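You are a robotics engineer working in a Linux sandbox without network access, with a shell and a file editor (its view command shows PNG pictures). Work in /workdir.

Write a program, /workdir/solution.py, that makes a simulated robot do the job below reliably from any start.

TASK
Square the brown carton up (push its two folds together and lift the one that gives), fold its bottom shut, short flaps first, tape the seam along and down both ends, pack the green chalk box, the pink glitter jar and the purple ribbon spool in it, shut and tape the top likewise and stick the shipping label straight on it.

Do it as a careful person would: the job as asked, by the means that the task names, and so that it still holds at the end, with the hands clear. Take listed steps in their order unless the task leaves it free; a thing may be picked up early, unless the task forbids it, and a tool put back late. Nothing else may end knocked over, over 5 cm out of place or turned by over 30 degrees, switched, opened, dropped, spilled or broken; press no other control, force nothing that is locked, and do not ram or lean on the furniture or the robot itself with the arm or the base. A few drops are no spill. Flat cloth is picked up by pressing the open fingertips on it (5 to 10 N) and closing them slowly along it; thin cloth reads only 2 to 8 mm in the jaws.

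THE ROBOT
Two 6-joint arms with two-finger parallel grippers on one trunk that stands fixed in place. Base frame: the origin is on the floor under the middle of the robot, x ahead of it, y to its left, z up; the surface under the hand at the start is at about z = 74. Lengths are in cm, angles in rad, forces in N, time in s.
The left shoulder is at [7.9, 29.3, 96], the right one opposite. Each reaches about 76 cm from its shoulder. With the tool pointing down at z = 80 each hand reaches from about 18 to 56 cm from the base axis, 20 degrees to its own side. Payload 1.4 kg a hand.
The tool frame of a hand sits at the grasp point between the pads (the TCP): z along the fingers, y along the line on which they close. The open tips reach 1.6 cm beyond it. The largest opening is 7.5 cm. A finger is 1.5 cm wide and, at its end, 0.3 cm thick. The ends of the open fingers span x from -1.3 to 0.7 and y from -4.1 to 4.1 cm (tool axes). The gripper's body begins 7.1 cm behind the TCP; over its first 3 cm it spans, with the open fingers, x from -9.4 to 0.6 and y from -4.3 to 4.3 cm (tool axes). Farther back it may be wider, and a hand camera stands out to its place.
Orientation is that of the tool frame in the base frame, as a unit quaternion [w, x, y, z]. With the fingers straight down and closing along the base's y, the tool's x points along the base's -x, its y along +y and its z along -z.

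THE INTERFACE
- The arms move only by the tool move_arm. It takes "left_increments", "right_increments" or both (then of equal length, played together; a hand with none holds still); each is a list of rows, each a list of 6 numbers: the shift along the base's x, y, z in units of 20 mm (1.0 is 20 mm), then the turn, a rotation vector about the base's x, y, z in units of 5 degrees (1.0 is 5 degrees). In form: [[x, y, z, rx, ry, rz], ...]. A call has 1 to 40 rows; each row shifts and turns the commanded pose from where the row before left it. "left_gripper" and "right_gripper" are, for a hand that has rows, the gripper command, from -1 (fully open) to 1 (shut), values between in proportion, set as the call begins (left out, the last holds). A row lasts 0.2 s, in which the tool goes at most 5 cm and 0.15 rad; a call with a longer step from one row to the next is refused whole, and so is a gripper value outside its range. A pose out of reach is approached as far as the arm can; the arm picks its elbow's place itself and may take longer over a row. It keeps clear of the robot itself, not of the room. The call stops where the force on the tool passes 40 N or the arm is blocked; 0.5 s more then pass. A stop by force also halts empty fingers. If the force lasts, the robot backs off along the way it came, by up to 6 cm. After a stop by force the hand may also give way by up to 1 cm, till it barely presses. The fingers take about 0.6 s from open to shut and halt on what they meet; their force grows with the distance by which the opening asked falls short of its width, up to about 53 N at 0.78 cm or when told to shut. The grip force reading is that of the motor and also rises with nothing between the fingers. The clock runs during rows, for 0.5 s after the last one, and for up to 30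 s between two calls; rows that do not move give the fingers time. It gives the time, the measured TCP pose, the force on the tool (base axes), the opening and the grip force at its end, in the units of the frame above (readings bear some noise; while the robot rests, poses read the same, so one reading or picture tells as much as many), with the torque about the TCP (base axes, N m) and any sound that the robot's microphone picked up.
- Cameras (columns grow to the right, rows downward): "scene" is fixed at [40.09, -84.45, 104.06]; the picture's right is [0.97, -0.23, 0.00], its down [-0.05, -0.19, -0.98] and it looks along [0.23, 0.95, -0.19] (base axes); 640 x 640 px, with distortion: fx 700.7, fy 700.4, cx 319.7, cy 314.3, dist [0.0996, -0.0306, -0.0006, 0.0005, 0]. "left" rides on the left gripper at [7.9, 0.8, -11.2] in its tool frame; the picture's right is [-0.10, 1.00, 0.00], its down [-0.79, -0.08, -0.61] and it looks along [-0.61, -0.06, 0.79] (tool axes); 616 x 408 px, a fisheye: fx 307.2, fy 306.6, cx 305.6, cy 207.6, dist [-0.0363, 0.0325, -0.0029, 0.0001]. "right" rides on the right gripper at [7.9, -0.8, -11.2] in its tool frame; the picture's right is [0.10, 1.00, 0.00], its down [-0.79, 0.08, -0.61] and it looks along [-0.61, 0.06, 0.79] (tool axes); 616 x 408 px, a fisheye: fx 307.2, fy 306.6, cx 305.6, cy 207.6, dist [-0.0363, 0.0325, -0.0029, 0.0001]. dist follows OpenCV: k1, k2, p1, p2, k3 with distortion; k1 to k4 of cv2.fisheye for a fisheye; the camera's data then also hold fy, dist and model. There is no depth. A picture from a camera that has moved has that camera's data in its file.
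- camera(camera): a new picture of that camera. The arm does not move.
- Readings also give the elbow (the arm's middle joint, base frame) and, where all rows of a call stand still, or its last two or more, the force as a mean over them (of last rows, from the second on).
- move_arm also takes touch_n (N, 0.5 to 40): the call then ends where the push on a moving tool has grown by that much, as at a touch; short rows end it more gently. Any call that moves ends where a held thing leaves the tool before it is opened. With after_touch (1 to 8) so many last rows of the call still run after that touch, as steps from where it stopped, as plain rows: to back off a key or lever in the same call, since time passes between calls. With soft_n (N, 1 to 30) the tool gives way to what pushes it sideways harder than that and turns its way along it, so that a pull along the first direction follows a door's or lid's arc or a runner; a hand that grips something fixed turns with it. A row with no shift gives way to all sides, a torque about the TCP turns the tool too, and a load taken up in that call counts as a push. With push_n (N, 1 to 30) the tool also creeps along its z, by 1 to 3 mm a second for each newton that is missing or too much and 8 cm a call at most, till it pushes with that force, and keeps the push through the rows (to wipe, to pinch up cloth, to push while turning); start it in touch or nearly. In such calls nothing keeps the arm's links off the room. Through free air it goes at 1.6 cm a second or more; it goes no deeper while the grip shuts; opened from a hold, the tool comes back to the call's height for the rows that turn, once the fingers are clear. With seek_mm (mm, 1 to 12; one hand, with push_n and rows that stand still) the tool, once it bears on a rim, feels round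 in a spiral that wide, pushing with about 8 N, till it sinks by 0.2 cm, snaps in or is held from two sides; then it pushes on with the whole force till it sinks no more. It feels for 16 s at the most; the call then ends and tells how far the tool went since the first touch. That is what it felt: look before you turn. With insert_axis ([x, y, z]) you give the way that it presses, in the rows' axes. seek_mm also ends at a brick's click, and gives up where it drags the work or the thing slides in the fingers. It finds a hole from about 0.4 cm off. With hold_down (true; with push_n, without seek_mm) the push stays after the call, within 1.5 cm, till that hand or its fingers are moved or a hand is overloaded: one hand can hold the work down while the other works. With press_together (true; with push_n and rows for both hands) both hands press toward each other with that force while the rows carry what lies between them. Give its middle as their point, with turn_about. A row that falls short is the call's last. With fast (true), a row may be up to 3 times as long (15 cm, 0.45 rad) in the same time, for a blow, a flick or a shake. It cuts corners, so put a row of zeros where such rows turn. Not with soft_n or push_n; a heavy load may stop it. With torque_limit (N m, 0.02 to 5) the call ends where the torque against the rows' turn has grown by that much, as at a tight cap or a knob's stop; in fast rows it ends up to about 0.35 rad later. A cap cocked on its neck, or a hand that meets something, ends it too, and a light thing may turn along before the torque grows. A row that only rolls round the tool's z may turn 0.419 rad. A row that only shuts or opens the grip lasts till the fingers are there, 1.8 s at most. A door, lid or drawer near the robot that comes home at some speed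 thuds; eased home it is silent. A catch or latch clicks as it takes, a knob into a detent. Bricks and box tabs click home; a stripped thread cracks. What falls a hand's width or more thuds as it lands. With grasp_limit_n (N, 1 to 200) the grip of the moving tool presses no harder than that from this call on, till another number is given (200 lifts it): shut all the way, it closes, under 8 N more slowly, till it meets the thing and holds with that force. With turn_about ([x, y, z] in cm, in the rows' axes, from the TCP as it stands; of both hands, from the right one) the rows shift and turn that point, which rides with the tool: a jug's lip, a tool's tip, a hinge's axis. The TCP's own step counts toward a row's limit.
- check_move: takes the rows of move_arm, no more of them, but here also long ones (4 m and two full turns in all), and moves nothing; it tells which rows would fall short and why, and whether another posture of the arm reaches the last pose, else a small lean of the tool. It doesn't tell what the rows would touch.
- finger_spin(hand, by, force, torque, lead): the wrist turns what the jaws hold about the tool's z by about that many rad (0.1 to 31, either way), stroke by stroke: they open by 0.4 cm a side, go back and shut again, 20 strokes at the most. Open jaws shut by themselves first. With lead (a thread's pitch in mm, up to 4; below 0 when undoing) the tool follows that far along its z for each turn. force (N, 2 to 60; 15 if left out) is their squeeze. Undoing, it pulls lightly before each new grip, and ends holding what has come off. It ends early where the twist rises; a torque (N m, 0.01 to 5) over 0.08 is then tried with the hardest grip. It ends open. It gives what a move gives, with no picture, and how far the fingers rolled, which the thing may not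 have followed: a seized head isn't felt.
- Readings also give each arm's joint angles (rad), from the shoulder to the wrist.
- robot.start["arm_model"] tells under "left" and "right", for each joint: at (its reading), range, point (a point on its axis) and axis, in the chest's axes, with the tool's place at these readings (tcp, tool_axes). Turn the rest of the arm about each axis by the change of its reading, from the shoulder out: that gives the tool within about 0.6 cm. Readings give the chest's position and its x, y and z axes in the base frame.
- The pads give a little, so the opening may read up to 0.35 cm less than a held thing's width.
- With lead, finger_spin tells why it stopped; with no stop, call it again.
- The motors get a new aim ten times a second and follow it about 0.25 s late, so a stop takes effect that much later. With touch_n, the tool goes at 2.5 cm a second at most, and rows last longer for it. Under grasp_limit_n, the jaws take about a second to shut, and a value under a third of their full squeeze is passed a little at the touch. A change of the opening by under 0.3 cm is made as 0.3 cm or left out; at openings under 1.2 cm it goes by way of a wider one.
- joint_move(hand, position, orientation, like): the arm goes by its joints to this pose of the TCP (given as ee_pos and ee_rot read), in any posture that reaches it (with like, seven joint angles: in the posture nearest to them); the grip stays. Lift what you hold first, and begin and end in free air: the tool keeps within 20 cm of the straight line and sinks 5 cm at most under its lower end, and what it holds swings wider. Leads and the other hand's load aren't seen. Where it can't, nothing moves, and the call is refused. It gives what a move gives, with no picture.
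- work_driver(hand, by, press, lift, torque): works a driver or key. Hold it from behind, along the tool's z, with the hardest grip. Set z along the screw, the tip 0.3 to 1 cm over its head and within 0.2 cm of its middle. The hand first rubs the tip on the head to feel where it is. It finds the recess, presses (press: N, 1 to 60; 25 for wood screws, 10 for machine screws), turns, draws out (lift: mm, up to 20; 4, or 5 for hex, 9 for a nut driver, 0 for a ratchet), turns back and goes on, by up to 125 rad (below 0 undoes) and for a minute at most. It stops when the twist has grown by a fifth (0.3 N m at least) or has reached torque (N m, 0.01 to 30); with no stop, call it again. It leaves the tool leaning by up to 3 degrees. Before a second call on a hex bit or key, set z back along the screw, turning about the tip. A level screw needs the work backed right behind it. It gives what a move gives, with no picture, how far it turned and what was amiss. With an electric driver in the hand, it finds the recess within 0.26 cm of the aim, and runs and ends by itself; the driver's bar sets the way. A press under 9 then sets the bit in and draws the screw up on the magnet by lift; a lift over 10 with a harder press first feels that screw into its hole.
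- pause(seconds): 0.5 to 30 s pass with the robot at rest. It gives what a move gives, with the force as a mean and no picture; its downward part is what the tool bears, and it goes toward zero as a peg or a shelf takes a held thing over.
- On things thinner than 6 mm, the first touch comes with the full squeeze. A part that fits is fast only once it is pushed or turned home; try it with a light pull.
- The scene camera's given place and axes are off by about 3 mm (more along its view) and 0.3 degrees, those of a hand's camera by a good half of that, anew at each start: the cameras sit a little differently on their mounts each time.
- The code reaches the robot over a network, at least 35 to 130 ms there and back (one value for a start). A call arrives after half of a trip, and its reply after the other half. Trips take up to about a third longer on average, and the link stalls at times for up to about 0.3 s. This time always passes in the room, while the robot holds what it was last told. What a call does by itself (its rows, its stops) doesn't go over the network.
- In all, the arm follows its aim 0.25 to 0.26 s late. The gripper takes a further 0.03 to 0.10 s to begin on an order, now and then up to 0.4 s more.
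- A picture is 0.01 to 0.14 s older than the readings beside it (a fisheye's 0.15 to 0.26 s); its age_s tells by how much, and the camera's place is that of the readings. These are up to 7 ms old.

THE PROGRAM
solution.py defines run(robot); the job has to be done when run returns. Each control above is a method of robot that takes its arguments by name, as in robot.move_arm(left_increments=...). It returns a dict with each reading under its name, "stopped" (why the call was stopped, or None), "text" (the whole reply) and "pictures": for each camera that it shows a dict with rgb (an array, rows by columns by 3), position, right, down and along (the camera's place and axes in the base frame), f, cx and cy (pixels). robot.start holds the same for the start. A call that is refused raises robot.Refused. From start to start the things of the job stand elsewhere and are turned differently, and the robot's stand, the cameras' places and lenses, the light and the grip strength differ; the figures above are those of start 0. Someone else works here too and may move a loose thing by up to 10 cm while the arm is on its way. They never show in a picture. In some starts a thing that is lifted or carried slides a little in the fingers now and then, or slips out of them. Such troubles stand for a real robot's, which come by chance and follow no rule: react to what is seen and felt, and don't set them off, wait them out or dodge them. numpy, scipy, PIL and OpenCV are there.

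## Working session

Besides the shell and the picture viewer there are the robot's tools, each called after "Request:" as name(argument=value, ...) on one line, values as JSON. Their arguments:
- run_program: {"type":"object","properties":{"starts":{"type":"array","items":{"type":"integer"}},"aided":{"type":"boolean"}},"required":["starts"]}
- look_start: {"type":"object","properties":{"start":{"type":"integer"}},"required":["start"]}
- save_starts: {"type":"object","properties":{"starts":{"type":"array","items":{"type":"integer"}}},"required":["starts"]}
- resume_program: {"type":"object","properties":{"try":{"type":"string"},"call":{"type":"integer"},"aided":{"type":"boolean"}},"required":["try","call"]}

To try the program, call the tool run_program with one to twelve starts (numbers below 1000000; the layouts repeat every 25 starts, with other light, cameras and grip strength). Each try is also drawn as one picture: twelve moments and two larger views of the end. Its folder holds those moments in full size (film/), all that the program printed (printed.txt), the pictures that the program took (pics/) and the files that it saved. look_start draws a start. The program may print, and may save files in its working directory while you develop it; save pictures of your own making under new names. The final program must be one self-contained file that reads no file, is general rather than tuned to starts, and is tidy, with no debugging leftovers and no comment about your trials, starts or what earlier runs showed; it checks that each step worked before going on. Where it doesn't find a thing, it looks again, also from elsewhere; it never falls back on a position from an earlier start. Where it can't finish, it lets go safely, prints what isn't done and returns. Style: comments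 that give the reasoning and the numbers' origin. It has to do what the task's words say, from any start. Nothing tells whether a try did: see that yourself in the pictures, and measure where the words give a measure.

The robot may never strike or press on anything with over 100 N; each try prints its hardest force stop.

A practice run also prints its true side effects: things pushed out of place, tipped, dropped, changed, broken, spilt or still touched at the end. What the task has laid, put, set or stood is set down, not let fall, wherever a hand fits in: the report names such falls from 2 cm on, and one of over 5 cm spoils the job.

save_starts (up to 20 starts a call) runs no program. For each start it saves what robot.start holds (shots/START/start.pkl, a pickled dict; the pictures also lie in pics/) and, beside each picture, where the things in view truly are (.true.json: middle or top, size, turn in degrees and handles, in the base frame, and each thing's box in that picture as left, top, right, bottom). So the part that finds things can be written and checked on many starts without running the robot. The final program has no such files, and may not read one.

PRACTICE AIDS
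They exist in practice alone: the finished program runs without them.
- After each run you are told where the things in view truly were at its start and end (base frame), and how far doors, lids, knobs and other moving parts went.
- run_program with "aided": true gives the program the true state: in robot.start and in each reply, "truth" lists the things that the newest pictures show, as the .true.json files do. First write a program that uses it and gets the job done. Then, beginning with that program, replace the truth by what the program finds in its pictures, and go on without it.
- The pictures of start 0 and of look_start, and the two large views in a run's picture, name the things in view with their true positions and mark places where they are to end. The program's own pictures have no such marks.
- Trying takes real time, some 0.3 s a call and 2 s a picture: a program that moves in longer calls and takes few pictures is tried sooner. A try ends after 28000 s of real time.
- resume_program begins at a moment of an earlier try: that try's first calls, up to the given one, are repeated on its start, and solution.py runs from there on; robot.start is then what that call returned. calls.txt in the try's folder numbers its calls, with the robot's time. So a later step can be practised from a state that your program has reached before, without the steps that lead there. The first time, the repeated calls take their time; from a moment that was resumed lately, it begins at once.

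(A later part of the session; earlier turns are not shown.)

Request:
run_program(starts=[112,114,115,117,118,119,120,121,122,123,124], aided=true)

```text
start 112: the program ran to its end; ended at 1465 s after 755 calls; force stops 0; side effects: none; picture: runs/093_start112/film.png
truly, at the start (base frame, cm): brown carton middle [51.9, -13.6, 74.2], turned -72.0 degrees; green chalk box middle [41.7, 4.7, 75.2], turned 95.0 degrees; brown carton inside top [47.7, -14.9, 81.3], turned -72.0 degrees; pink glitter jar middle [57.4, 10.4, 75.8], turned 72.0 degrees; purple ribbon spool middle [50.0, 10.2, 75.4], turned -180.0 degrees; shipping label middle [65.9, 15.2, 81.5], turned -79.0 degrees; brown carton left bottom flap middle [43.2, -13.3, 74.8], turned to 0.0 degrees (shut 90.0, open 0.0); brown carton front bottom flap middle [43.7, -16.2, 74.2], turned to 0.0 degrees (shut 90.0, open 0.0); brown carton back bottom flap middle [48.1, -29.5, 75.1], turned to 0.0 degrees (shut 90.0, open 0.0); brown carton left wall middle [51.0, -10.7, 74.8], turned to 2.0 degrees (shut 90.0, open 0.0); brown carton right bottom flap middle [49.4, -32.3, 74.4], turned to -0.0 degrees (shut 90.0, open 0.0); brown carton back wall middle [56.3, -26.8, 75.1], turned to 178.0 degrees (shut 90.0, open 0.0); brown carton left top flap middle [58.8, -8.1, 74.8], turned to 0.0 degrees (shut 90.0, open 0.0); brown carton right wall middle [57.2, -29.7, 74.4], turned to 2.0 degrees (shut 90.0, open 0.0); brown carton front top flap middle [60.1, -10.9, 74.2], turned to 0.0 degrees (shut 90.0, open 0.0)
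truly, at the end (base frame, cm): brown carton middle [53.8, -8.7, 79.2], turned -45.0 degrees; shipping label middle [46.6, -16.1, 84.5], turned -134.0 degrees; blue tape gun middle [56.8, -53.8, 76.9], turned 16.0 degrees; brown carton back wall middle [43.9, -19.1, 79.2], turned to 91.2 degrees (shut 90.0, open 0.0); brown carton back top flap middle [46.4, -16.6, 84.3], turned to 90.1 degrees (shut 90.0, open 0.0)
truly, parts that move: brown carton left bottom flap turns from 90 (shut) to 0 (open) degrees: 0 at the start, 0 to 147.3 on the way, 89.7 at the end; brown carton front bottom flap turns from 90 (shut) to 0 (open) degrees: 0 at the start, -1.5 to 90.4 on the way, 90 at the end; brown carton back bottom flap turns from 90 (shut) to 0 (open) degrees: 0 at the start, -9.6 to 90.3 on the way, 90 at the end; brown carton left wall turns from 90 (shut) to 0 (open) degrees: 2 at the start, 2 to 135 on the way, 88.8 at the end; brown carton right bottom flap turns from 90 (shut) to 0 (open) degrees: -0 at the start, -0 to 143.8 on the way, 89.7 at the end; brown carton back wall turns from 90 (shut) to 0 (open) degrees: 178 at the start, 45 to 178 on the way, 91.2 at the end; brown carton left top flap turns from 90 (shut) to 0 (open) degrees: 0 at the start, 0 to 148.4 on the way, 89.8 at the end; brown carton right wall turns from 90 (shut) to 0 (open) degrees: 2 at the start, 2 to 135 on the way, 88.8 at the end
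Could not make room: missed the chalk box
Could not make room: missed the ribbon spool
The carton is packed, taped and labelled.

start 114: the program ran to its end; ended at 1274 s after 691 calls; force stops 0; side effects: none; picture: runs/093_start114/film.png
truly, at the start (base frame, cm): brown carton middle [41.2, -15.8, 74.2], turned -72.0 degrees; green chalk box middle [34.2, 16.4, 75.2], turned -81.0 degrees; brown carton inside top [37.0, -17.1, 81.3], turned -72.0 degrees; pink glitter jar middle [35.8, 3.2, 75.8], turned 148.0 degrees; purple ribbon spool middle [43.5, 8.4, 75.4], turned 171.0 degrees; shipping label middle [58.5, 9.5, 81.5], turned -84.0 degrees; brown carton left bottom flap middle [32.5, -15.5, 74.8], turned to 0.0 degrees (shut 90.0, open 0.0); brown carton front bottom flap middle [33.0, -18.4, 74.2], turned to 0.0 degrees (shut 90.0, open 0.0); brown carton left wall middle [40.3, -12.9, 74.8], turned to 2.0 degrees (shut 90.0, open 0.0); brown carton back bottom flap middle [37.3, -31.7, 75.1], turned to 0.0 degrees (shut 90.0, open 0.0); brown carton left top flap middle [48.1, -10.4, 74.8], turned to 0.0 degrees (shut 90.0, open 0.0); brown carton back wall middle [45.5, -29.1, 75.1], turned to 178.0 degrees (shut 90.0, open 0.0); brown carton right bottom flap middle [38.6, -34.5, 74.4], turned to -0.0 degrees (shut 90.0, open 0.0); brown carton front top flap middle [49.4, -13.1, 74.2], turned to 0.0 degrees (shut 90.0, open 0.0); brown carton right wall middle [46.5, -32.0, 74.4], turned to 2.0 degrees (shut 90.0, open 0.0); label feeder middle [61.8, 9.8, 77.7], turned -84.0 degrees
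truly, at the end (base frame, cm): brown carton middle [42.0, -9.3, 79.2], turned -131.0 degrees; purple ribbon spool middle [42.5, 31.2, 75.4], turned -131.0 degrees; shipping label middle [58.5, 9.5, 81.5], turned -84.0 degrees; blue tape gun middle [46.8, -59.3, 76.9], turned 26.0 degrees; brown carton right top flap middle [29.8, -12.4, 87.5], turned to -0.1 degrees (shut 90.0, open 0.0)
truly, parts that move: brown carton left bottom flap turns from 90 (shut) to 0 (open) degrees: 0 at the start, 0 to 147 on the way, 89.8 at the end; brown carton front bottom flap turns from 90 (shut) to 0 (open) degrees: 0 at the start, -3.2 to 90.3 on the way, 90.2 at the end; brown carton left wall turns from 90 (shut) to 0 (open) degrees: 2 at the start, 2 to 134.8 on the way, 89.4 at the end; brown carton back bottom flap turns from 90 (shut) to 0 (open) degrees: 0 at the start, -15.8 to 90.3 on the way, 90 at the end; brown carton left top flap turns from 90 (shut) to 0 (open) degrees: 0 at the start, 0 to 0 on the way, -0 at the end; brown carton back wall turns from 90 (shut) to 0 (open) degrees: 178 at the start, 45.2 to 178 on the way, 90.6 at the end; brown carton right bottom flap turns from 90 (shut) to 0 (open) degrees: -0 at the start, -0 to 128.8 on the way, 89.8 at the end; brown carton front top flap turns from 90 (shut) to 0 (open) degrees: 0 at the start, -0.8 to 3.3 on the way, 0.2 at the end
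Could not fold its bottom: row 3 (row 3: joint 4 at its end (1 is at the shoulder); short by 0.5 cm and 0.035 rad)
Could not fold its bottom: row 1 (row 1: joint 4 at its end (1 is at the shoulder); short by 0.9 cm and 0.052 rad)
Could not pack it: missed the chalk box
Could not pack it: missed the ribbon spool
Could not pack it: missed the ribbon spool
Could not pack it: missed the ribbon spool
Not done: pack it, fold its top, tape its top, stick the label on, put the gun back

start 115: the program ran to its end; ended at 1031 s after 512 calls; force stops 0; side effects: none; picture: runs/093_start115/film.png
truly, at the start (base frame, cm): brown carton middle [53.8, -19.3, 74.2], turned -120.0 degrees; green chalk box middle [34.3, -4.4, 75.2], turned -125.0 degrees; brown carton inside top [50.0, -17.0, 81.3], turned -120.0 degrees; pink glitter jar middle [34.6, 11.4, 75.8], turned -30.0 degrees; purple ribbon spool middle [43.0, 6.7, 75.4], turned -120.0 degrees; shipping label middle [55.5, 11.5, 81.5], turned -123.0 degrees; brown carton back bottom flap middle [39.3, -27.0, 75.1], turned to 0.0 degrees (shut 90.0, open 0.0); brown carton right bottom flap middle [38.1, -29.8, 74.4], turned to -0.0 degrees (shut 90.0, open 0.0); brown carton front bottom flap middle [46.4, -14.9, 74.2], turned to 0.0 degrees (shut 90.0, open 0.0); brown carton left bottom flap middle [48.2, -12.5, 74.8], turned to 0.0 degrees (shut 90.0, open 0.0); brown carton back wall middle [46.7, -31.3, 75.1], turned to 178.0 degrees (shut 90.0, open 0.0); brown carton left wall middle [55.3, -16.7, 74.8], turned to 2.0 degrees (shut 90.0, open 0.0); brown carton back top flap middle [54.2, -35.7, 75.1], turned to 0.0 degrees (shut 90.0, open 0.0); brown carton front top flap middle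 [61.3, -23.7, 74.2], turned to 0.0 degrees (shut 90.0, open 0.0); brown carton left top flap middle [62.4, -20.9, 74.8], turned to 0.0 degrees (shut 90.0, open 0.0); label feeder middle [58.2, 9.7, 77.7], turned -123.0 degrees
truly, at the end (base frame, cm): brown carton middle [40.0, -9.8, 79.2], turned -149.0 degrees; green chalk box middle [31.9, -6.2, 75.9], turned -148.0 degrees; brown carton inside top [36.3, -3.6, 74.8], turned -149.0 degrees; pink glitter jar middle [38.4, -4.1, 76.4], turned 118.0 degrees; purple ribbon spool middle [32.1, 31.1, 75.4], turned -120.0 degrees; shipping label middle [55.5, 11.5, 81.5], turned -123.0 degrees; blue tape gun middle [45.1, -61.0, 76.9], turned 26.0 degrees; brown carton right top flap middle [27.4, -8.9, 87.5], turned to -0.1 degrees (shut 90.0, open 0.0)
truly, parts that move: brown carton back bottom flap turns from 90 (shut) to 0 (open) degrees: 0 at the start, -16.3 to 90.3 on the way, 90.1 at the end; brown carton right bottom flap turns from 90 (shut) to 0 (open) degrees: -0 at the start, -0 to 145.1 on the way, 89.9 at the end; brown carton front bottom flap turns from 90 (shut) to 0 (open) degrees: 0 at the start, -1.5 to 90.4 on the way, 90.2 at the end; brown carton left bottom flap turns from 90 (shut) to 0 (open) degrees: 0 at the start, 0 to 148.5 on the way, 89.9 at the end; brown carton back wall turns from 90 (shut) to 0 (open) degrees: 178 at the start, 45 to 178 on the way, 91.2 at the end; brown carton left wall turns from 90 (shut) to 0 (open) degrees: 2 at the start, 2 to 135 on the way, 88.8 at the end; brown carton back top flap turns from 90 (shut) to 0 (open) degrees: 0 at the start, -1.1 to 1.5 on the way, -1 at the end; brown carton front top flap turns from 90 (shut) to 0 (open) degrees: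 0 at the start, 0 to 3.1 on the way, 0.6 at the end
Could not make room: missed the chalk box
Could not pack it: missed the glitter jar
Could not pack it: missed the glitter jar
Could not pack it: missed the ribbon spool
Could not pack it: missed the ribbon spool
Not done: pack it, fold its top, tape its top, stick the label on, put the gun back

start 117: the program ran to its end; ended at 1439 s after 728 calls; force stops 0; side effects: none; picture: runs/093_start117/film.png
truly, at the start (base frame, cm): brown carton middle [54.7, -13.3, 74.2], turned -169.0 degrees; green chalk box middle [34.8, 24.7, 75.2], turned -21.0 degrees; brown carton inside top [53.9, -8.9, 81.3], turned -169.0 degrees; pink glitter jar middle [50.2, 23.0, 75.8], turned -36.0 degrees; purple ribbon spool middle [46.3, 6.7, 75.4], turned -54.0 degrees; shipping label middle [58.8, 17.5, 81.5], turned -90.0 degrees; brown carton back wall middle [40.9, -15.8, 75.1], turned to 178.0 degrees (shut 90.0, open 0.0); brown carton back top flap middle [42.5, -24.3, 75.1], turned to 0.0 degrees (shut 90.0, open 0.0); brown carton back bottom flap middle [39.4, -7.3, 75.1], turned to 0.0 degrees (shut 90.0, open 0.0); brown carton right bottom flap middle [36.5, -8.3, 74.4], turned to -0.0 degrees (shut 90.0, open 0.0); brown carton front top flap middle [56.3, -21.7, 74.2], turned to 0.0 degrees (shut 90.0, open 0.0); brown carton left wall middle [57.7, -12.7, 74.8], turned to 2.0 degrees (shut 90.0, open 0.0); brown carton front bottom flap middle [53.1, -4.8, 74.2], turned to 0.0 degrees (shut 90.0, open 0.0); brown carton left top flap middle [59.2, -20.8, 74.8], turned to 0.0 degrees (shut 90.0, open 0.0); brown carton left bottom flap middle [56.1, -4.6, 74.8], turned to 0.0 degrees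 (shut 90.0, open 0.0); label feeder middle [62.1, 17.5, 77.7], turned -90.0 degrees
truly, at the end (base frame, cm): brown carton middle [54.8, -9.3, 79.2], turned -43.0 degrees; shipping label middle [47.7, -17.2, 84.5], turned -134.0 degrees; blue tape gun middle [52.5, -50.7, 76.9], turned 7.0 degrees; brown carton back wall middle [45.2, -20.1, 79.2], turned to 91.7 degrees (shut 90.0, open 0.0); brown carton back top flap middle [47.7, -17.5, 84.3], turned to 90.1 degrees (shut 90.0, open 0.0)
truly, parts that move: brown carton back wall turns from 90 (shut) to 0 (open) degrees: 178 at the start, 45 to 178 on the way, 91.7 at the end; brown carton back top flap turns from 90 (shut) to 0 (open) degrees: 0 at the start, -1.4 to 90.4 on the way, 90.1 at the end; brown carton back bottom flap turns from 90 (shut) to 0 (open) degrees: 0 at the start, -9.9 to 90.3 on the way, 90 at the end; brown carton right bottom flap turns from 90 (shut) to 0 (open) degrees: -0 at the start, -0.2 to 148.9 on the way, 89.7 at the end; brown carton front top flap turns from 90 (shut) to 0 (open) degrees: 0 at the start, 0 to 90.3 on the way, 90.2 at the end; brown carton left wall turns from 90 (shut) to 0 (open) degrees: 2 at the start, 2 to 135 on the way, 88.3 at the end; brown carton front bottom flap turns from 90 (shut) to 0 (open) degrees: 0 at the start, -1.5 to 90.4 on the way, 90 at the end; brown carton left top flap turns from 90 (shut) to 0 (open) degrees: 0 at the start, 0 to 146.8 on the way, 89.8 at the end
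Could not pack it: missed the ribbon spool
Could not pack it: missed the ribbon spool
Could not pack it: missed the ribbon spool
The carton is packed, taped and labelled.

start 118: the program ran to its end; ended at 1054 s after 528 calls; force stops 0; side effects: none; picture: runs/093_start118/film.png
truly, at the start (base frame, cm): brown carton middle [50.0, -14.8, 74.2], turned -56.0 degrees; green chalk box middle [47.0, 19.1, 75.2], turned -120.0 degrees; brown carton inside top [46.3, -17.2, 81.3], turned -56.0 degrees; pink glitter jar middle [34.8, -3.1, 75.8], turned 104.0 degrees; purple ribbon spool middle [47.0, 3.3, 75.4], turned -156.0 degrees; shipping label middle [58.4, 5.6, 81.5], turned -64.0 degrees; brown carton left bottom flap middle [41.5, -16.8, 74.8], turned to 0.0 degrees (shut 90.0, open 0.0); brown carton front bottom flap middle [42.9, -19.6, 74.2], turned to 0.0 degrees (shut 90.0, open 0.0); brown carton left wall middle [48.4, -12.3, 74.8], turned to 2.0 degrees (shut 90.0, open 0.0); brown carton back bottom flap middle [50.7, -31.2, 75.1], turned to 0.0 degrees (shut 90.0, open 0.0); brown carton right bottom flap middle [52.7, -33.5, 74.4], turned to -0.0 degrees (shut 90.0, open 0.0); brown carton back wall middle [57.8, -26.4, 75.1], turned to 178.0 degrees (shut 90.0, open 0.0); brown carton left top flap middle [55.2, -7.7, 74.8], turned to 0.0 degrees (shut 90.0, open 0.0); brown carton front top flap middle [57.2, -9.9, 74.2], turned to 0.0 degrees (shut 90.0, open 0.0); brown carton right wall middle [59.5, -28.9, 74.4], turned to 2.0 degrees (shut 90.0, open 0.0); brown carton back top flap middle [65.0, -21.6, 75.1], turned to 0.0 degrees (shut 90.0, open 0.0)
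truly, at the end (base frame, cm): brown carton middle [44.7, -9.0, 79.2], turned -131.0 degrees; purple ribbon spool middle [42.3, 27.4, 75.4], turned -75.0 degrees; shipping label middle [58.4, 5.6, 81.5], turned -64.0 degrees; blue tape gun middle [50.0, -62.7, 76.9], turned 25.0 degrees; brown carton right top flap middle [32.5, -12.3, 87.5], turned to -0.1 degrees (shut 90.0, open 0.0)
truly, parts that move: brown carton left bottom flap turns from 90 (shut) to 0 (open) degrees: 0 at the start, 0 to 147.9 on the way, 89.9 at the end; brown carton front bottom flap turns from 90 (shut) to 0 (open) degrees: 0 at the start, -1.5 to 90.4 on the way, 90.2 at the end; brown carton left wall turns from 90 (shut) to 0 (open) degrees: 2 at the start, 2 to 135 on the way, 87.2 at the end; brown carton back bottom flap turns from 90 (shut) to 0 (open) degrees: 0 at the start, -19.4 to 90.3 on the way, 90.1 at the end; brown carton right bottom flap turns from 90 (shut) to 0 (open) degrees: -0 at the start, -0.1 to 148.7 on the way, 89.9 at the end; brown carton back wall turns from 90 (shut) to 0 (open) degrees: 178 at the start, 45 to 178 on the way, 92.8 at the end; brown carton left top flap turns from 90 (shut) to 0 (open) degrees: 0 at the start, 0 to 0.4 on the way, 0.3 at the end; brown carton front top flap turns from 90 (shut) to 0 (open) degrees: 0 at the start, 0 to 3.5 on the way, 0.3 at the end
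Could not pack it: missed the chalk box
Could not pack it: missed the ribbon spool
Could not pack it: missed the ribbon spool
Could not pack it: missed the ribbon spool
Not done: pack it, fold its top, tape its top, stick the label on, put the gun back

start 119: the program did not end by itself; ended at 73 s after 39 calls; force stops 0; side effects: none; picture: runs/093_start119/film.png
truly, at the start (base frame, cm): brown carton middle [36.7, -6.5, 74.2], turned -87.0 degrees; green chalk box middle [42.1, 11.0, 75.2], turned -14.0 degrees; brown carton inside top [32.3, -6.7, 81.3], turned -87.0 degrees; pink glitter jar middle [35.6, 20.8, 75.8], turned -18.0 degrees; purple ribbon spool middle [32.4, 32.1, 75.4], turned 57.0 degrees; shipping label middle [55.8, 14.0, 81.5], turned -104.0 degrees; brown carton left bottom flap middle [28.4, -3.9, 74.8], turned to 0.0 degrees (shut 90.0, open 0.0); brown carton front bottom flap middle [28.1, -6.9, 74.2], turned to 0.0 degrees (shut 90.0, open 0.0); brown carton left wall middle [36.6, -3.5, 74.8], turned to 2.0 degrees (shut 90.0, open 0.0); brown carton back bottom flap middle [28.7, -20.9, 75.1], turned to 0.0 degrees (shut 90.0, open 0.0); brown carton back wall middle [37.4, -20.5, 75.1], turned to 178.0 degrees (shut 90.0, open 0.0); brown carton left top flap middle [44.8, -3.2, 74.8], turned to 0.0 degrees (shut 90.0, open 0.0); brown carton right bottom flap middle [29.3, -23.9, 74.4], turned to -0.0 degrees (shut 90.0, open 0.0); label feeder middle [59.0, 13.2, 77.7], turned -104.0 degrees; brown carton front top flap middle [45.4, -6.1, 74.2], turned to 0.0 degrees (shut 90.0, open 0.0); brown carton right wall middle [37.5, -23.5, 74.4], turned to 2.0 degrees (shut 90.0, open 0.0)
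truly, at the end (base frame, cm): brown carton middle [36.7, -6.5, 74.2], turned -87.0 degrees; green chalk box middle [42.1, 11.0, 75.2], turned -14.0 degrees; brown carton inside top [32.3, -6.7, 81.3], turned -87.0 degrees; pink glitter jar middle [35.6, 20.8, 75.8], turned -18.0 degrees; purple ribbon spool middle [32.4, 32.1, 75.4], turned 57.0 degrees; shipping label middle [55.8, 14.0, 81.5], turned -104.0 degrees; blue tape gun middle [46.4, -47.0, 76.9], turned 2.0 degrees; brown carton right bottom flap middle [29.3, -23.9, 74.4], turned to -0.0 degrees (shut 90.0, open 0.0); brown carton right wall middle [37.5, -23.5, 74.4], turned to 2.0 degrees (shut 90.0, open 0.0); brown carton back bottom flap middle [28.7, -20.9, 75.1], turned to 0.0 degrees (shut 90.0, open 0.0); brown carton back wall middle [37.4, -20.5, 75.1], turned to 178.0 degrees (shut 90.0, open 0.0); brown carton right top flap middle [45.7, -23.1, 74.4], turned to -0.0 degrees (shut 90.0, open 0.0)
truly, parts that move: brown carton left bottom flap turns from 90 (shut) to 0 (open) degrees: 0 at the start, 0 to 0 on the way, 0 at the end; brown carton front bottom flap turns from 90 (shut) to 0 (open) degrees: 0 at the start, 0 to 0 on the way, 0 at the end; brown carton left wall turns from 90 (shut) to 0 (open) degrees: 2 at the start, 2 to 2 on the way, 2 at the end; brown carton back bottom flap turns from 90 (shut) to 0 (open) degrees: 0 at the start, 0 to 0 on the way, 0 at the end; brown carton back wall turns from 90 (shut) to 0 (open) degrees: 178 at the start, 178 to 178 on the way, 178 at the end; brown carton left top flap turns from 90 (shut) to 0 (open) degrees: 0 at the start, 0 to 0 on the way, 0 at the end; brown carton right bottom flap turns from 90 (shut) to 0 (open) degrees: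 -0 at the start, -0 to -0 on the way, -0 at the end; brown carton front top flap turns from 90 (shut) to 0 (open) degrees: 0 at the start, 0 to 0 on the way, 0 at the end

start 120: the program ran to its end; ended at 767 s after 391 calls; force stops 0; side effects: none; picture: runs/093_start120/film.png
truly, at the start (base frame, cm): green chalk box middle [47.4, 19.1, 75.2], turned -159.0 degrees; brown carton inside top [54.2, -4.0, 81.3], turned -176.0 degrees; pink glitter jar middle [49.8, 29.3, 75.8], turned -31.0 degrees; purple ribbon spool middle [34.7, 8.0, 75.4], turned 68.0 degrees; shipping label middle [58.8, 17.5, 81.5], turned -90.0 degrees; brown carton right wall middle [37.6, -9.6, 74.4], turned to 2.0 degrees (shut 90.0, open 0.0); brown carton back wall middle [40.6, -9.4, 75.1], turned to 178.0 degrees (shut 90.0, open 0.0); brown carton right top flap middle [38.2, -17.8, 74.4], turned to -0.0 degrees (shut 90.0, open 0.0); brown carton back top flap middle [41.2, -18.0, 75.1], turned to 0.0 degrees (shut 90.0, open 0.0); brown carton right bottom flap middle [37.0, -1.4, 74.4], turned to -0.0 degrees (shut 90.0, open 0.0); brown carton back bottom flap middle [40.0, -0.8, 75.1], turned to 0.0 degrees (shut 90.0, open 0.0); label feeder middle [62.1, 17.5, 77.7], turned -90.0 degrees; brown carton front bottom flap middle [53.9, 0.2, 74.2], turned to 0.0 degrees (shut 90.0, open 0.0); brown carton front top flap middle [55.2, -17.0, 74.2], turned to 0.0 degrees (shut 90.0, open 0.0); brown carton left wall middle [57.6, -8.2, 74.8], turned to 2.0 degrees (shut 90.0, open 0.0); brown carton left bottom flap middle [57.0, 0.0, 74.8], turned to 0.0 degrees (shut 90.0, open 0.0)
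truly, at the end (base frame, cm): brown carton middle [45.4, -23.1, 86.1], turned -34.0 degrees; green chalk box middle [41.8, 24.5, 75.2], turned -100.0 degrees; pink glitter jar middle [49.8, 29.3, 75.8], turned -31.0 degrees; purple ribbon spool middle [33.8, 31.4, 75.4], turned 68.0 degrees; shipping label middle [58.8, 17.5, 81.5], turned -90.0 degrees; blue tape gun middle [37.9, -68.4, 76.9], turned 10.0 degrees; brown carton front bottom flap middle [45.3, -23.2, 94.8], turned to -1.4 degrees (shut 90.0, open 0.0); brown carton front top flap middle [45.4, -23.1, 77.5], turned to 1.0 degrees (shut 90.0, open 0.0); brown carton right bottom flap middle [56.0, -21.7, 93.8], turned to 34.3 degrees (shut 90.0, open 0.0)
truly, parts that move: brown carton right wall turns from 90 (shut) to 0 (open) degrees: 2 at the start, 2 to 135 on the way, 91.4 at the end; brown carton back wall turns from 90 (shut) to 0 (open) degrees: 178 at the start, 45 to 178 on the way, 88.6 at the end; brown carton right top flap turns from 90 (shut) to 0 (open) degrees: -0 at the start, -0.1 to -0 on the way, -0.1 at the end; brown carton back top flap turns from 90 (shut) to 0 (open) degrees: 0 at the start, -0.4 to 0.9 on the way, 0.6 at the end; brown carton right bottom flap turns from 90 (shut) to 0 (open) degrees: -0 at the start, -0.1 to 71.2 on the way, 34.3 at the end; brown carton back bottom flap turns from 90 (shut) to 0 (open) degrees: 0 at the start, -14.6 to 0.6 on the way, -6.5 at the end; brown carton front bottom flap turns from 90 (shut) to 0 (open) degrees: 0 at the start, -5.2 to 1 on the way, -1.4 at the end; brown carton front top flap turns from 90 (shut) to 0 (open) degrees: 0 at the start, -0.4 to 4.4 on the way, 1 at the end
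Could not fold its bottom: row 1 (row 1: joint 4 at its end (1 is at the shoulder); short by 0.7 cm and 0.052 rad)
Could not fold its bottom: row 1 (row 1: joint 4 at its end (1 is at the shoulder); short by 0.7 cm and 0.035 rad)
Could not fold its bottom: row 3 (row 3: joint 4 at its end (1 is at the shoulder); short by 1.3 cm and 0.017 rad)
Could not fold its bottom: stopped in row 7 (left hand): the held thing left the tool; the commanded pose is now the measured one
Not done: fold its bottom, tape its bottom, turn it over, pack it, fold its top, tape its top, stick the label on, put the gun back

start 121: the program ran to its end; ended at 636 s after 318 calls; force stops 0; side effects: none; picture: runs/093_start121/film.png
truly, at the start (base frame, cm): brown carton middle [49.4, -13.1, 74.2], turned -99.0 degrees; green chalk box middle [36.9, 4.6, 75.2], turned 36.0 degrees; brown carton inside top [45.0, -12.4, 81.3], turned -99.0 degrees; pink glitter jar middle [32.5, -6.3, 75.8], turned 153.0 degrees; purple ribbon spool middle [51.0, 6.9, 75.4], turned -62.0 degrees; shipping label middle [64.7, 2.7, 81.5], turned -64.0 degrees; brown carton back bottom flap middle [38.7, -25.5, 75.1], turned to 0.0 degrees (shut 90.0, open 0.0); brown carton left bottom flap middle [41.7, -8.8, 74.8], turned to 0.0 degrees (shut 90.0, open 0.0); brown carton front bottom flap middle [40.9, -11.7, 74.2], turned to 0.0 degrees (shut 90.0, open 0.0); brown carton right bottom flap middle [38.6, -28.6, 74.4], turned to -0.0 degrees (shut 90.0, open 0.0); brown carton back wall middle [47.2, -26.9, 75.1], turned to 178.0 degrees (shut 90.0, open 0.0); brown carton left wall middle [49.9, -10.1, 74.8], turned to 2.0 degrees (shut 90.0, open 0.0); brown carton back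 top flap middle [55.8, -28.2, 75.1], turned to 0.0 degrees (shut 90.0, open 0.0); brown carton left top flap middle [58.0, -11.4, 74.8], turned to 0.0 degrees (shut 90.0, open 0.0); brown carton front top flap middle [57.9, -14.4, 74.2], turned to 0.0 degrees (shut 90.0, open 0.0); label feeder middle [67.6, 4.2, 77.7], turned -64.0 degrees
truly, at the end (base frame, cm): brown carton middle [42.8, -17.6, 86.1], turned -35.0 degrees; green chalk box middle [32.8, 27.6, 75.2], turned -1.0 degrees; pink glitter jar middle [39.1, 19.4, 75.8], turned 173.0 degrees; purple ribbon spool middle [51.0, 6.9, 75.4], turned -62.0 degrees; shipping label middle [64.7, 2.7, 81.5], turned -64.0 degrees; brown carton front bottom flap middle [42.7, -17.7, 94.8], turned to -1.4 degrees (shut 90.0, open 0.0); brown carton front top flap middle [42.8, -17.6, 77.5], turned to 1.0 degrees (shut 90.0, open 0.0)
truly, parts that move: brown carton back bottom flap turns from 90 (shut) to 0 (open) degrees: 0 at the start, -15.7 to 76.2 on the way, 31.5 at the end; brown carton left bottom flap turns from 90 (shut) to 0 (open) degrees: 0 at the start, 0 to 147.8 on the way, 88.6 at the end; brown carton front bottom flap turns from 90 (shut) to 0 (open) degrees: 0 at the start, -2.2 to 0 on the way, -1.4 at the end; brown carton right bottom flap turns from 90 (shut) to 0 (open) degrees: -0 at the start, -0 to 148.2 on the way, 88.8 at the end; brown carton back wall turns from 90 (shut) to 0 (open) degrees: 178 at the start, 45 to 178 on the way, 91.9 at the end; brown carton left wall turns from 90 (shut) to 0 (open) degrees: 2 at the start, 2 to 135 on the way, 88.1 at the end; brown carton back top flap turns from 90 (shut) to 0 (open) degrees: 0 at the start, 0 to 1.3 on the way, 0.9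 at the end; brown carton left top flap turns from 90 (shut) to 0 (open) degrees: 0 at the start, 0 to 0 on the way, -0 at the end
Could not make room: missed the chalk box
Could not fold its bottom: row 3 (row 3: the arm would meet the other arm; short by 0.8 cm and 0.017 rad)
Could not fold its bottom: a finger has landed on a flap
Could not fold its bottom: a finger has landed on a flap
Could not fold its bottom: a finger has landed on a flap
Not done: fold its bottom, tape its bottom, turn it over, pack it, fold its top, tape its top, stick the label on, put the gun back

start 122: the program ran to its end; ended at 1343 s after 681 calls; force stops 0; side effects: none; picture: runs/093_start122/film.png
truly, at the start (base frame, cm): brown carton middle [51.5, -22.5, 74.2], turned -109.0 degrees; green chalk box middle [35.0, 1.4, 75.2], turned 178.0 degrees; brown carton inside top [47.3, -21.1, 81.3], turned -109.0 degrees; pink glitter jar middle [45.3, 5.6, 75.8], turned 76.0 degrees; purple ribbon spool middle [49.6, -4.6, 75.4], turned -148.0 degrees; shipping label middle [62.6, 4.2, 81.5], turned -73.0 degrees; brown carton front bottom flap middle [43.3, -19.7, 74.2], turned to 0.0 degrees (shut 90.0, open 0.0); brown carton left bottom flap middle [44.6, -17.0, 74.8], turned to 0.0 degrees (shut 90.0, open 0.0); brown carton back bottom flap middle [38.8, -33.0, 75.1], turned to 0.0 degrees (shut 90.0, open 0.0); brown carton right bottom flap middle [38.2, -36.0, 74.4], turned to -0.0 degrees (shut 90.0, open 0.0); brown carton left wall middle [52.5, -19.6, 74.8], turned to 2.0 degrees (shut 90.0, open 0.0); brown carton back wall middle [47.0, -35.8, 75.1], turned to 178.0 degrees (shut 90.0, open 0.0); brown carton left top flap middle [60.3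, -22.3, 74.8], turned to 0.0 degrees (shut 90.0, open 0.0); brown carton front top flap middle [59.7, -25.3, 74.2], turned to 0.0 degrees (shut 90.0, open 0.0); brown carton back top flap middle [55.2, -38.5, 75.1], turned to 0.0 degrees (shut 90.0, open 0.0)
truly, at the end (base frame, cm): brown carton middle [52.2, -8.9, 79.2], turned -34.0 degrees; shipping label middle [46.3, -17.7, 84.5], turned -124.0 degrees; blue tape gun middle [47.3, -66.0, 76.9], turned 14.0 degrees; brown carton back wall middle [44.4, -21.0, 79.2], turned to 91.6 degrees (shut 90.0, open 0.0); brown carton back top flap middle [46.4, -18.0, 84.3], turned to 90.1 degrees (shut 90.0, open 0.0)
truly, parts that move: brown carton front bottom flap turns from 90 (shut) to 0 (open) degrees: 0 at the start, -1.6 to 90.3 on the way, 90 at the end; brown carton left bottom flap turns from 90 (shut) to 0 (open) degrees: 0 at the start, 0 to 145.8 on the way, 89.7 at the end; brown carton back bottom flap turns from 90 (shut) to 0 (open) degrees: 0 at the start, -23.4 to 90.3 on the way, 90 at the end; brown carton right bottom flap turns from 90 (shut) to 0 (open) degrees: -0 at the start, -0 to 149.3 on the way, 89.7 at the end; brown carton left wall turns from 90 (shut) to 0 (open) degrees: 2 at the start, 2 to 135 on the way, 88.4 at the end; brown carton back wall turns from 90 (shut) to 0 (open) degrees: 178 at the start, 45 to 178 on the way, 91.6 at the end; brown carton left top flap turns from 90 (shut) to 0 (open) degrees: 0 at the start, 0 to 147.4 on the way, 89.9 at the end; brown carton front top flap turns from 90 (shut) to 0 (open) degrees: 0 at the start, 0 to 90.3 on the way, 90.3 at the end
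Could not make room: missed the glitter jar
Could not stick the label on: the carton has been moved
The carton is packed, taped and labelled.

start 123: the program ran to its end; ended at 866 s after 445 calls; force stops 0; side effects: green chalk box was let fall 3 cm into its place; picture: runs/093_start123/film.png
truly, at the start (base frame, cm): brown carton middle [45.6, -12.9, 74.2], turned -94.0 degrees; green chalk box middle [35.9, 13.0, 75.2], turned -142.0 degrees; brown carton inside top [41.2, -12.6, 81.3], turned -94.0 degrees; pink glitter jar middle [51.5, 18.4, 75.8], turned -58.0 degrees; purple ribbon spool middle [57.9, -0.1, 75.4], turned 105.0 degrees; shipping label middle [62.3, 17.5, 81.5], turned -102.0 degrees; brown carton back bottom flap middle [36.0, -26.2, 75.1], turned to 0.0 degrees (shut 90.0, open 0.0); brown carton front bottom flap middle [37.0, -12.3, 74.2], turned to 0.0 degrees (shut 90.0, open 0.0); brown carton left bottom flap middle [37.6, -9.3, 74.8], turned to 0.0 degrees (shut 90.0, open 0.0); brown carton back wall middle [44.6, -26.8, 75.1], turned to 178.0 degrees (shut 90.0, open 0.0); brown carton left wall middle [45.8, -9.9, 74.8], turned to 2.0 degrees (shut 90.0, open 0.0); brown carton back top flap middle [53.2, -27.5, 75.1], turned to 0.0 degrees (shut 90.0, open 0.0); brown carton front top flap middle [54.2, -13.5, 74.2], turned to 0.0 degrees (shut 90.0, open 0.0); brown carton left top flap middle [54.0, -10.5, 74.8], turned to 0.0 degrees (shut 90.0, open 0.0); blue tape gun middle [52.1, -51.1, 76.9], turned 32.0 degrees
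truly, at the end (base frame, cm): brown carton middle [44.2, -6.1, 79.2], turned -121.0 degrees; pink glitter jar middle [49.7, 11.0, 75.8], turned -57.0 degrees; purple ribbon spool middle [42.3, 26.8, 75.4], turned 105.0 degrees; shipping label middle [62.3, 17.5, 81.5], turned -102.0 degrees; blue tape gun middle [43.7, -68.4, 76.9], turned 13.0 degrees; brown carton right top flap middle [32.7, -11.4, 87.5], turned to 0.0 degrees (shut 90.0, open 0.0)
truly, parts that move: brown carton back bottom flap turns from 90 (shut) to 0 (open) degrees: 0 at the start, -17 to 90.3 on the way, 90.1 at the end; brown carton front bottom flap turns from 90 (shut) to 0 (open) degrees: 0 at the start, -2 to 90.4 on the way, 90.2 at the end; brown carton left bottom flap turns from 90 (shut) to 0 (open) degrees: 0 at the start, 0 to 147.9 on the way, 89.9 at the end; brown carton back wall turns from 90 (shut) to 0 (open) degrees: 178 at the start, 45 to 178 on the way, 92.3 at the end; brown carton left wall turns from 90 (shut) to 0 (open) degrees: 2 at the start, 2 to 135 on the way, 87.7 at the end; brown carton back top flap turns from 90 (shut) to 0 (open) degrees: 0 at the start, -0.4 to 1.5 on the way, 0.3 at the end; brown carton front top flap turns from 90 (shut) to 0 (open) degrees: 0 at the start, 0 to 3 on the way, 0.1 at the end; brown carton left top flap turns from 90 (shut) to 0 (open) degrees: 0 at the start, 0 to 0 on the way, -0 at the end
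Could not pack it: missed the glitter jar
Could not pack it: missed the glitter jar
Could not pack it: missed the glitter jar
Could not pack it: missed the glitter jar
Not done: pack it, fold its top, tape its top, stick the label on, put the gun back

start 124: the program ran to its end; ended at 497 s after 256 calls; force stops 0; side effects: none; picture: runs/093_start124/film.png
truly, at the start (base frame, cm): brown carton middle [47.8, -32.9, 74.2], turned -116.0 degrees; green chalk box middle [38.0, 1.0, 75.2], turned -18.0 degrees; brown carton inside top [43.8, -31.0, 81.3], turned -116.0 degrees; pink glitter jar middle [53.7, -16.4, 75.8], turned 64.0 degrees; purple ribbon spool middle [35.6, 16.8, 75.4], turned -109.0 degrees; shipping label middle [50.0, 10.8, 81.5], turned -99.0 degrees; brown carton back bottom flap middle [34.0, -41.8, 75.1], turned to 0.0 degrees (shut 90.0, open 0.0); brown carton front bottom flap middle [40.0, -29.2, 74.2], turned to 0.0 degrees (shut 90.0, open 0.0); brown carton right bottom flap middle [33.1, -44.7, 74.4], turned to -0.0 degrees (shut 90.0, open 0.0); brown carton left bottom flap middle [41.7, -26.7, 74.8], turned to 0.0 degrees (shut 90.0, open 0.0); brown carton back wall middle [41.8, -45.6, 75.1], turned to 178.0 degrees (shut 90.0, open 0.0); brown carton right wall middle [40.5, -48.3, 74.4], turned to 2.0 degrees (shut 90.0, open 0.0); brown carton left wall middle [49.1, -30.2, 74.8], turned to 2.0 degrees (shut 90.0, open 0.0); brown carton back top flap middle [49.6, -49.3, 75.1], turned to 0.0 degrees (shut 90.0, open 0.0); brown carton right top flap middle [47.9, -51.8, 74.4], turned to -0.0 degrees (shut 90.0, open 0.0); brown carton front top flap middle [55.6, -36.7, 74.2], turned to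 0.0 degrees (shut 90.0, open 0.0)
truly, at the end (base frame, cm): brown carton middle [47.8, -32.9, 74.2], turned -116.0 degrees; green chalk box middle [38.0, 1.0, 75.2], turned -18.0 degrees; brown carton inside top [43.8, -31.0, 81.3], turned -116.0 degrees; pink glitter jar middle [53.7, -16.4, 75.8], turned 64.0 degrees; purple ribbon spool middle [35.6, 16.8, 75.4], turned -109.0 degrees; shipping label middle [50.0, 10.8, 81.5], turned -99.0 degrees; brown carton right bottom flap middle [33.1, -44.7, 74.4], turned to -0.0 degrees (shut 90.0, open 0.0); brown carton back bottom flap middle [34.0, -41.8, 75.1], turned to 0.0 degrees (shut 90.0, open 0.0); brown carton right wall middle [40.5, -48.3, 74.4], turned to 2.0 degrees (shut 90.0, open 0.0); brown carton back wall middle [41.8, -45.6, 75.1], turned to 178.0 degrees (shut 90.0, open 0.0); brown carton right top flap middle [47.9, -51.8, 74.4], turned to -0.0 degrees (shut 90.0, open 0.0); brown carton back top flap middle [49.6, -49.3, 75.1], turned to 0.0 degrees (shut 90.0, open 0.0); brown carton front bottom flap middle [40.0, -29.2, 74.2], turned to 0.0 degrees (shut 90.0, open 0.0); brown carton left bottom flap middle [41.7, -26.7, 74.8], turned to 0.0 degrees (shut 90.0, open 0.0); brown carton left wall middle [49.1, -30.2, 74.8], turned to 2.0 degrees (shut 90.0, open 0.0); brown carton left top flap middle [56.6, -33.8, 74.8], turned to 0.0 degrees (shut 90.0, open 0.0)
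truly, parts that move: brown carton back bottom flap turns from 90 (shut) to 0 (open) degrees: 0 at the start, 0 to 0 on the way, 0 at the end; brown carton front bottom flap turns from 90 (shut) to 0 (open) degrees: 0 at the start, 0 to 0 on the way, 0 at the end; brown carton right bottom flap turns from 90 (shut) to 0 (open) degrees: -0 at the start, -0 to -0 on the way, -0 at the end; brown carton left bottom flap turns from 90 (shut) to 0 (open) degrees: 0 at the start, 0 to 0 on the way, 0 at the end; brown carton back wall turns from 90 (shut) to 0 (open) degrees: 178 at the start, 178 to 178 on the way, 178 at the end; brown carton right wall turns from 90 (shut) to 0 (open) degrees: 2 at the start, 2 to 2 on the way, 2 at the end; brown carton left wall turns from 90 (shut) to 0 (open) degrees: 2 at the start, 2 to 2 on the way, 2 at the end; brown carton back top flap turns from 90 (shut) to 0 (open) degrees: 0 at the start, 0 to 0 on the way, 0 at the end
Could not find the things: the ribbon spool is not to be found
Could not find the things: the ribbon spool is not to be found
Could not find the things: the ribbon spool is not to be found
Could not find the things: the ribbon spool is not to be found
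Not done: find the things, make room, square the carton, stand it up, fold its bottom, tape its bottom, turn it over, pack it, fold its top, tape its top, stick the label on, put the gun back
```

```bash
cd /workdir; ls runs | tail -15; wc -l src/*; cat tools/sum.sh
```

```text
089_start110
090_start105
091_start105
092_start110
093_start112
093_start114
093_start115
093_start117
093_start118
093_start119
093_start120
093_start121
093_start122
093_start123
093_start124
   132 src/00_head.py
   290 src/10_arm.py
   173 src/15_room.py
   135 src/20_view.py
   114 src/22_fit.py
    92 src/25_shapes.py
   128 src/28_look.py
   131 src/30_calib.py
   104 src/35_carton.py
   159 src/38_square.py
   133 src/40_box.py
   116 src/50_flaps.py
   211 src/60_tape.py
   108 src/70_pack.py
    77 src/75_label.py
   173 src/80_plan.py
   170 src/90_main.py
   135 src/dev.py
  2581 total
#!/bin/bash
# sum.sh NNN [pattern]: troubles of each start of a run
for d in /workdir/runs/$1_*; do echo "## $(basename $d) last: $(grep '=====' $d/log.txt | tail -1)"; grep -E "TROUBLE|CRASH|!!|SOUND${2:+|$2}" $d/log.txt | cut -c1-${W:-210} | head -${N:-12}; done
```

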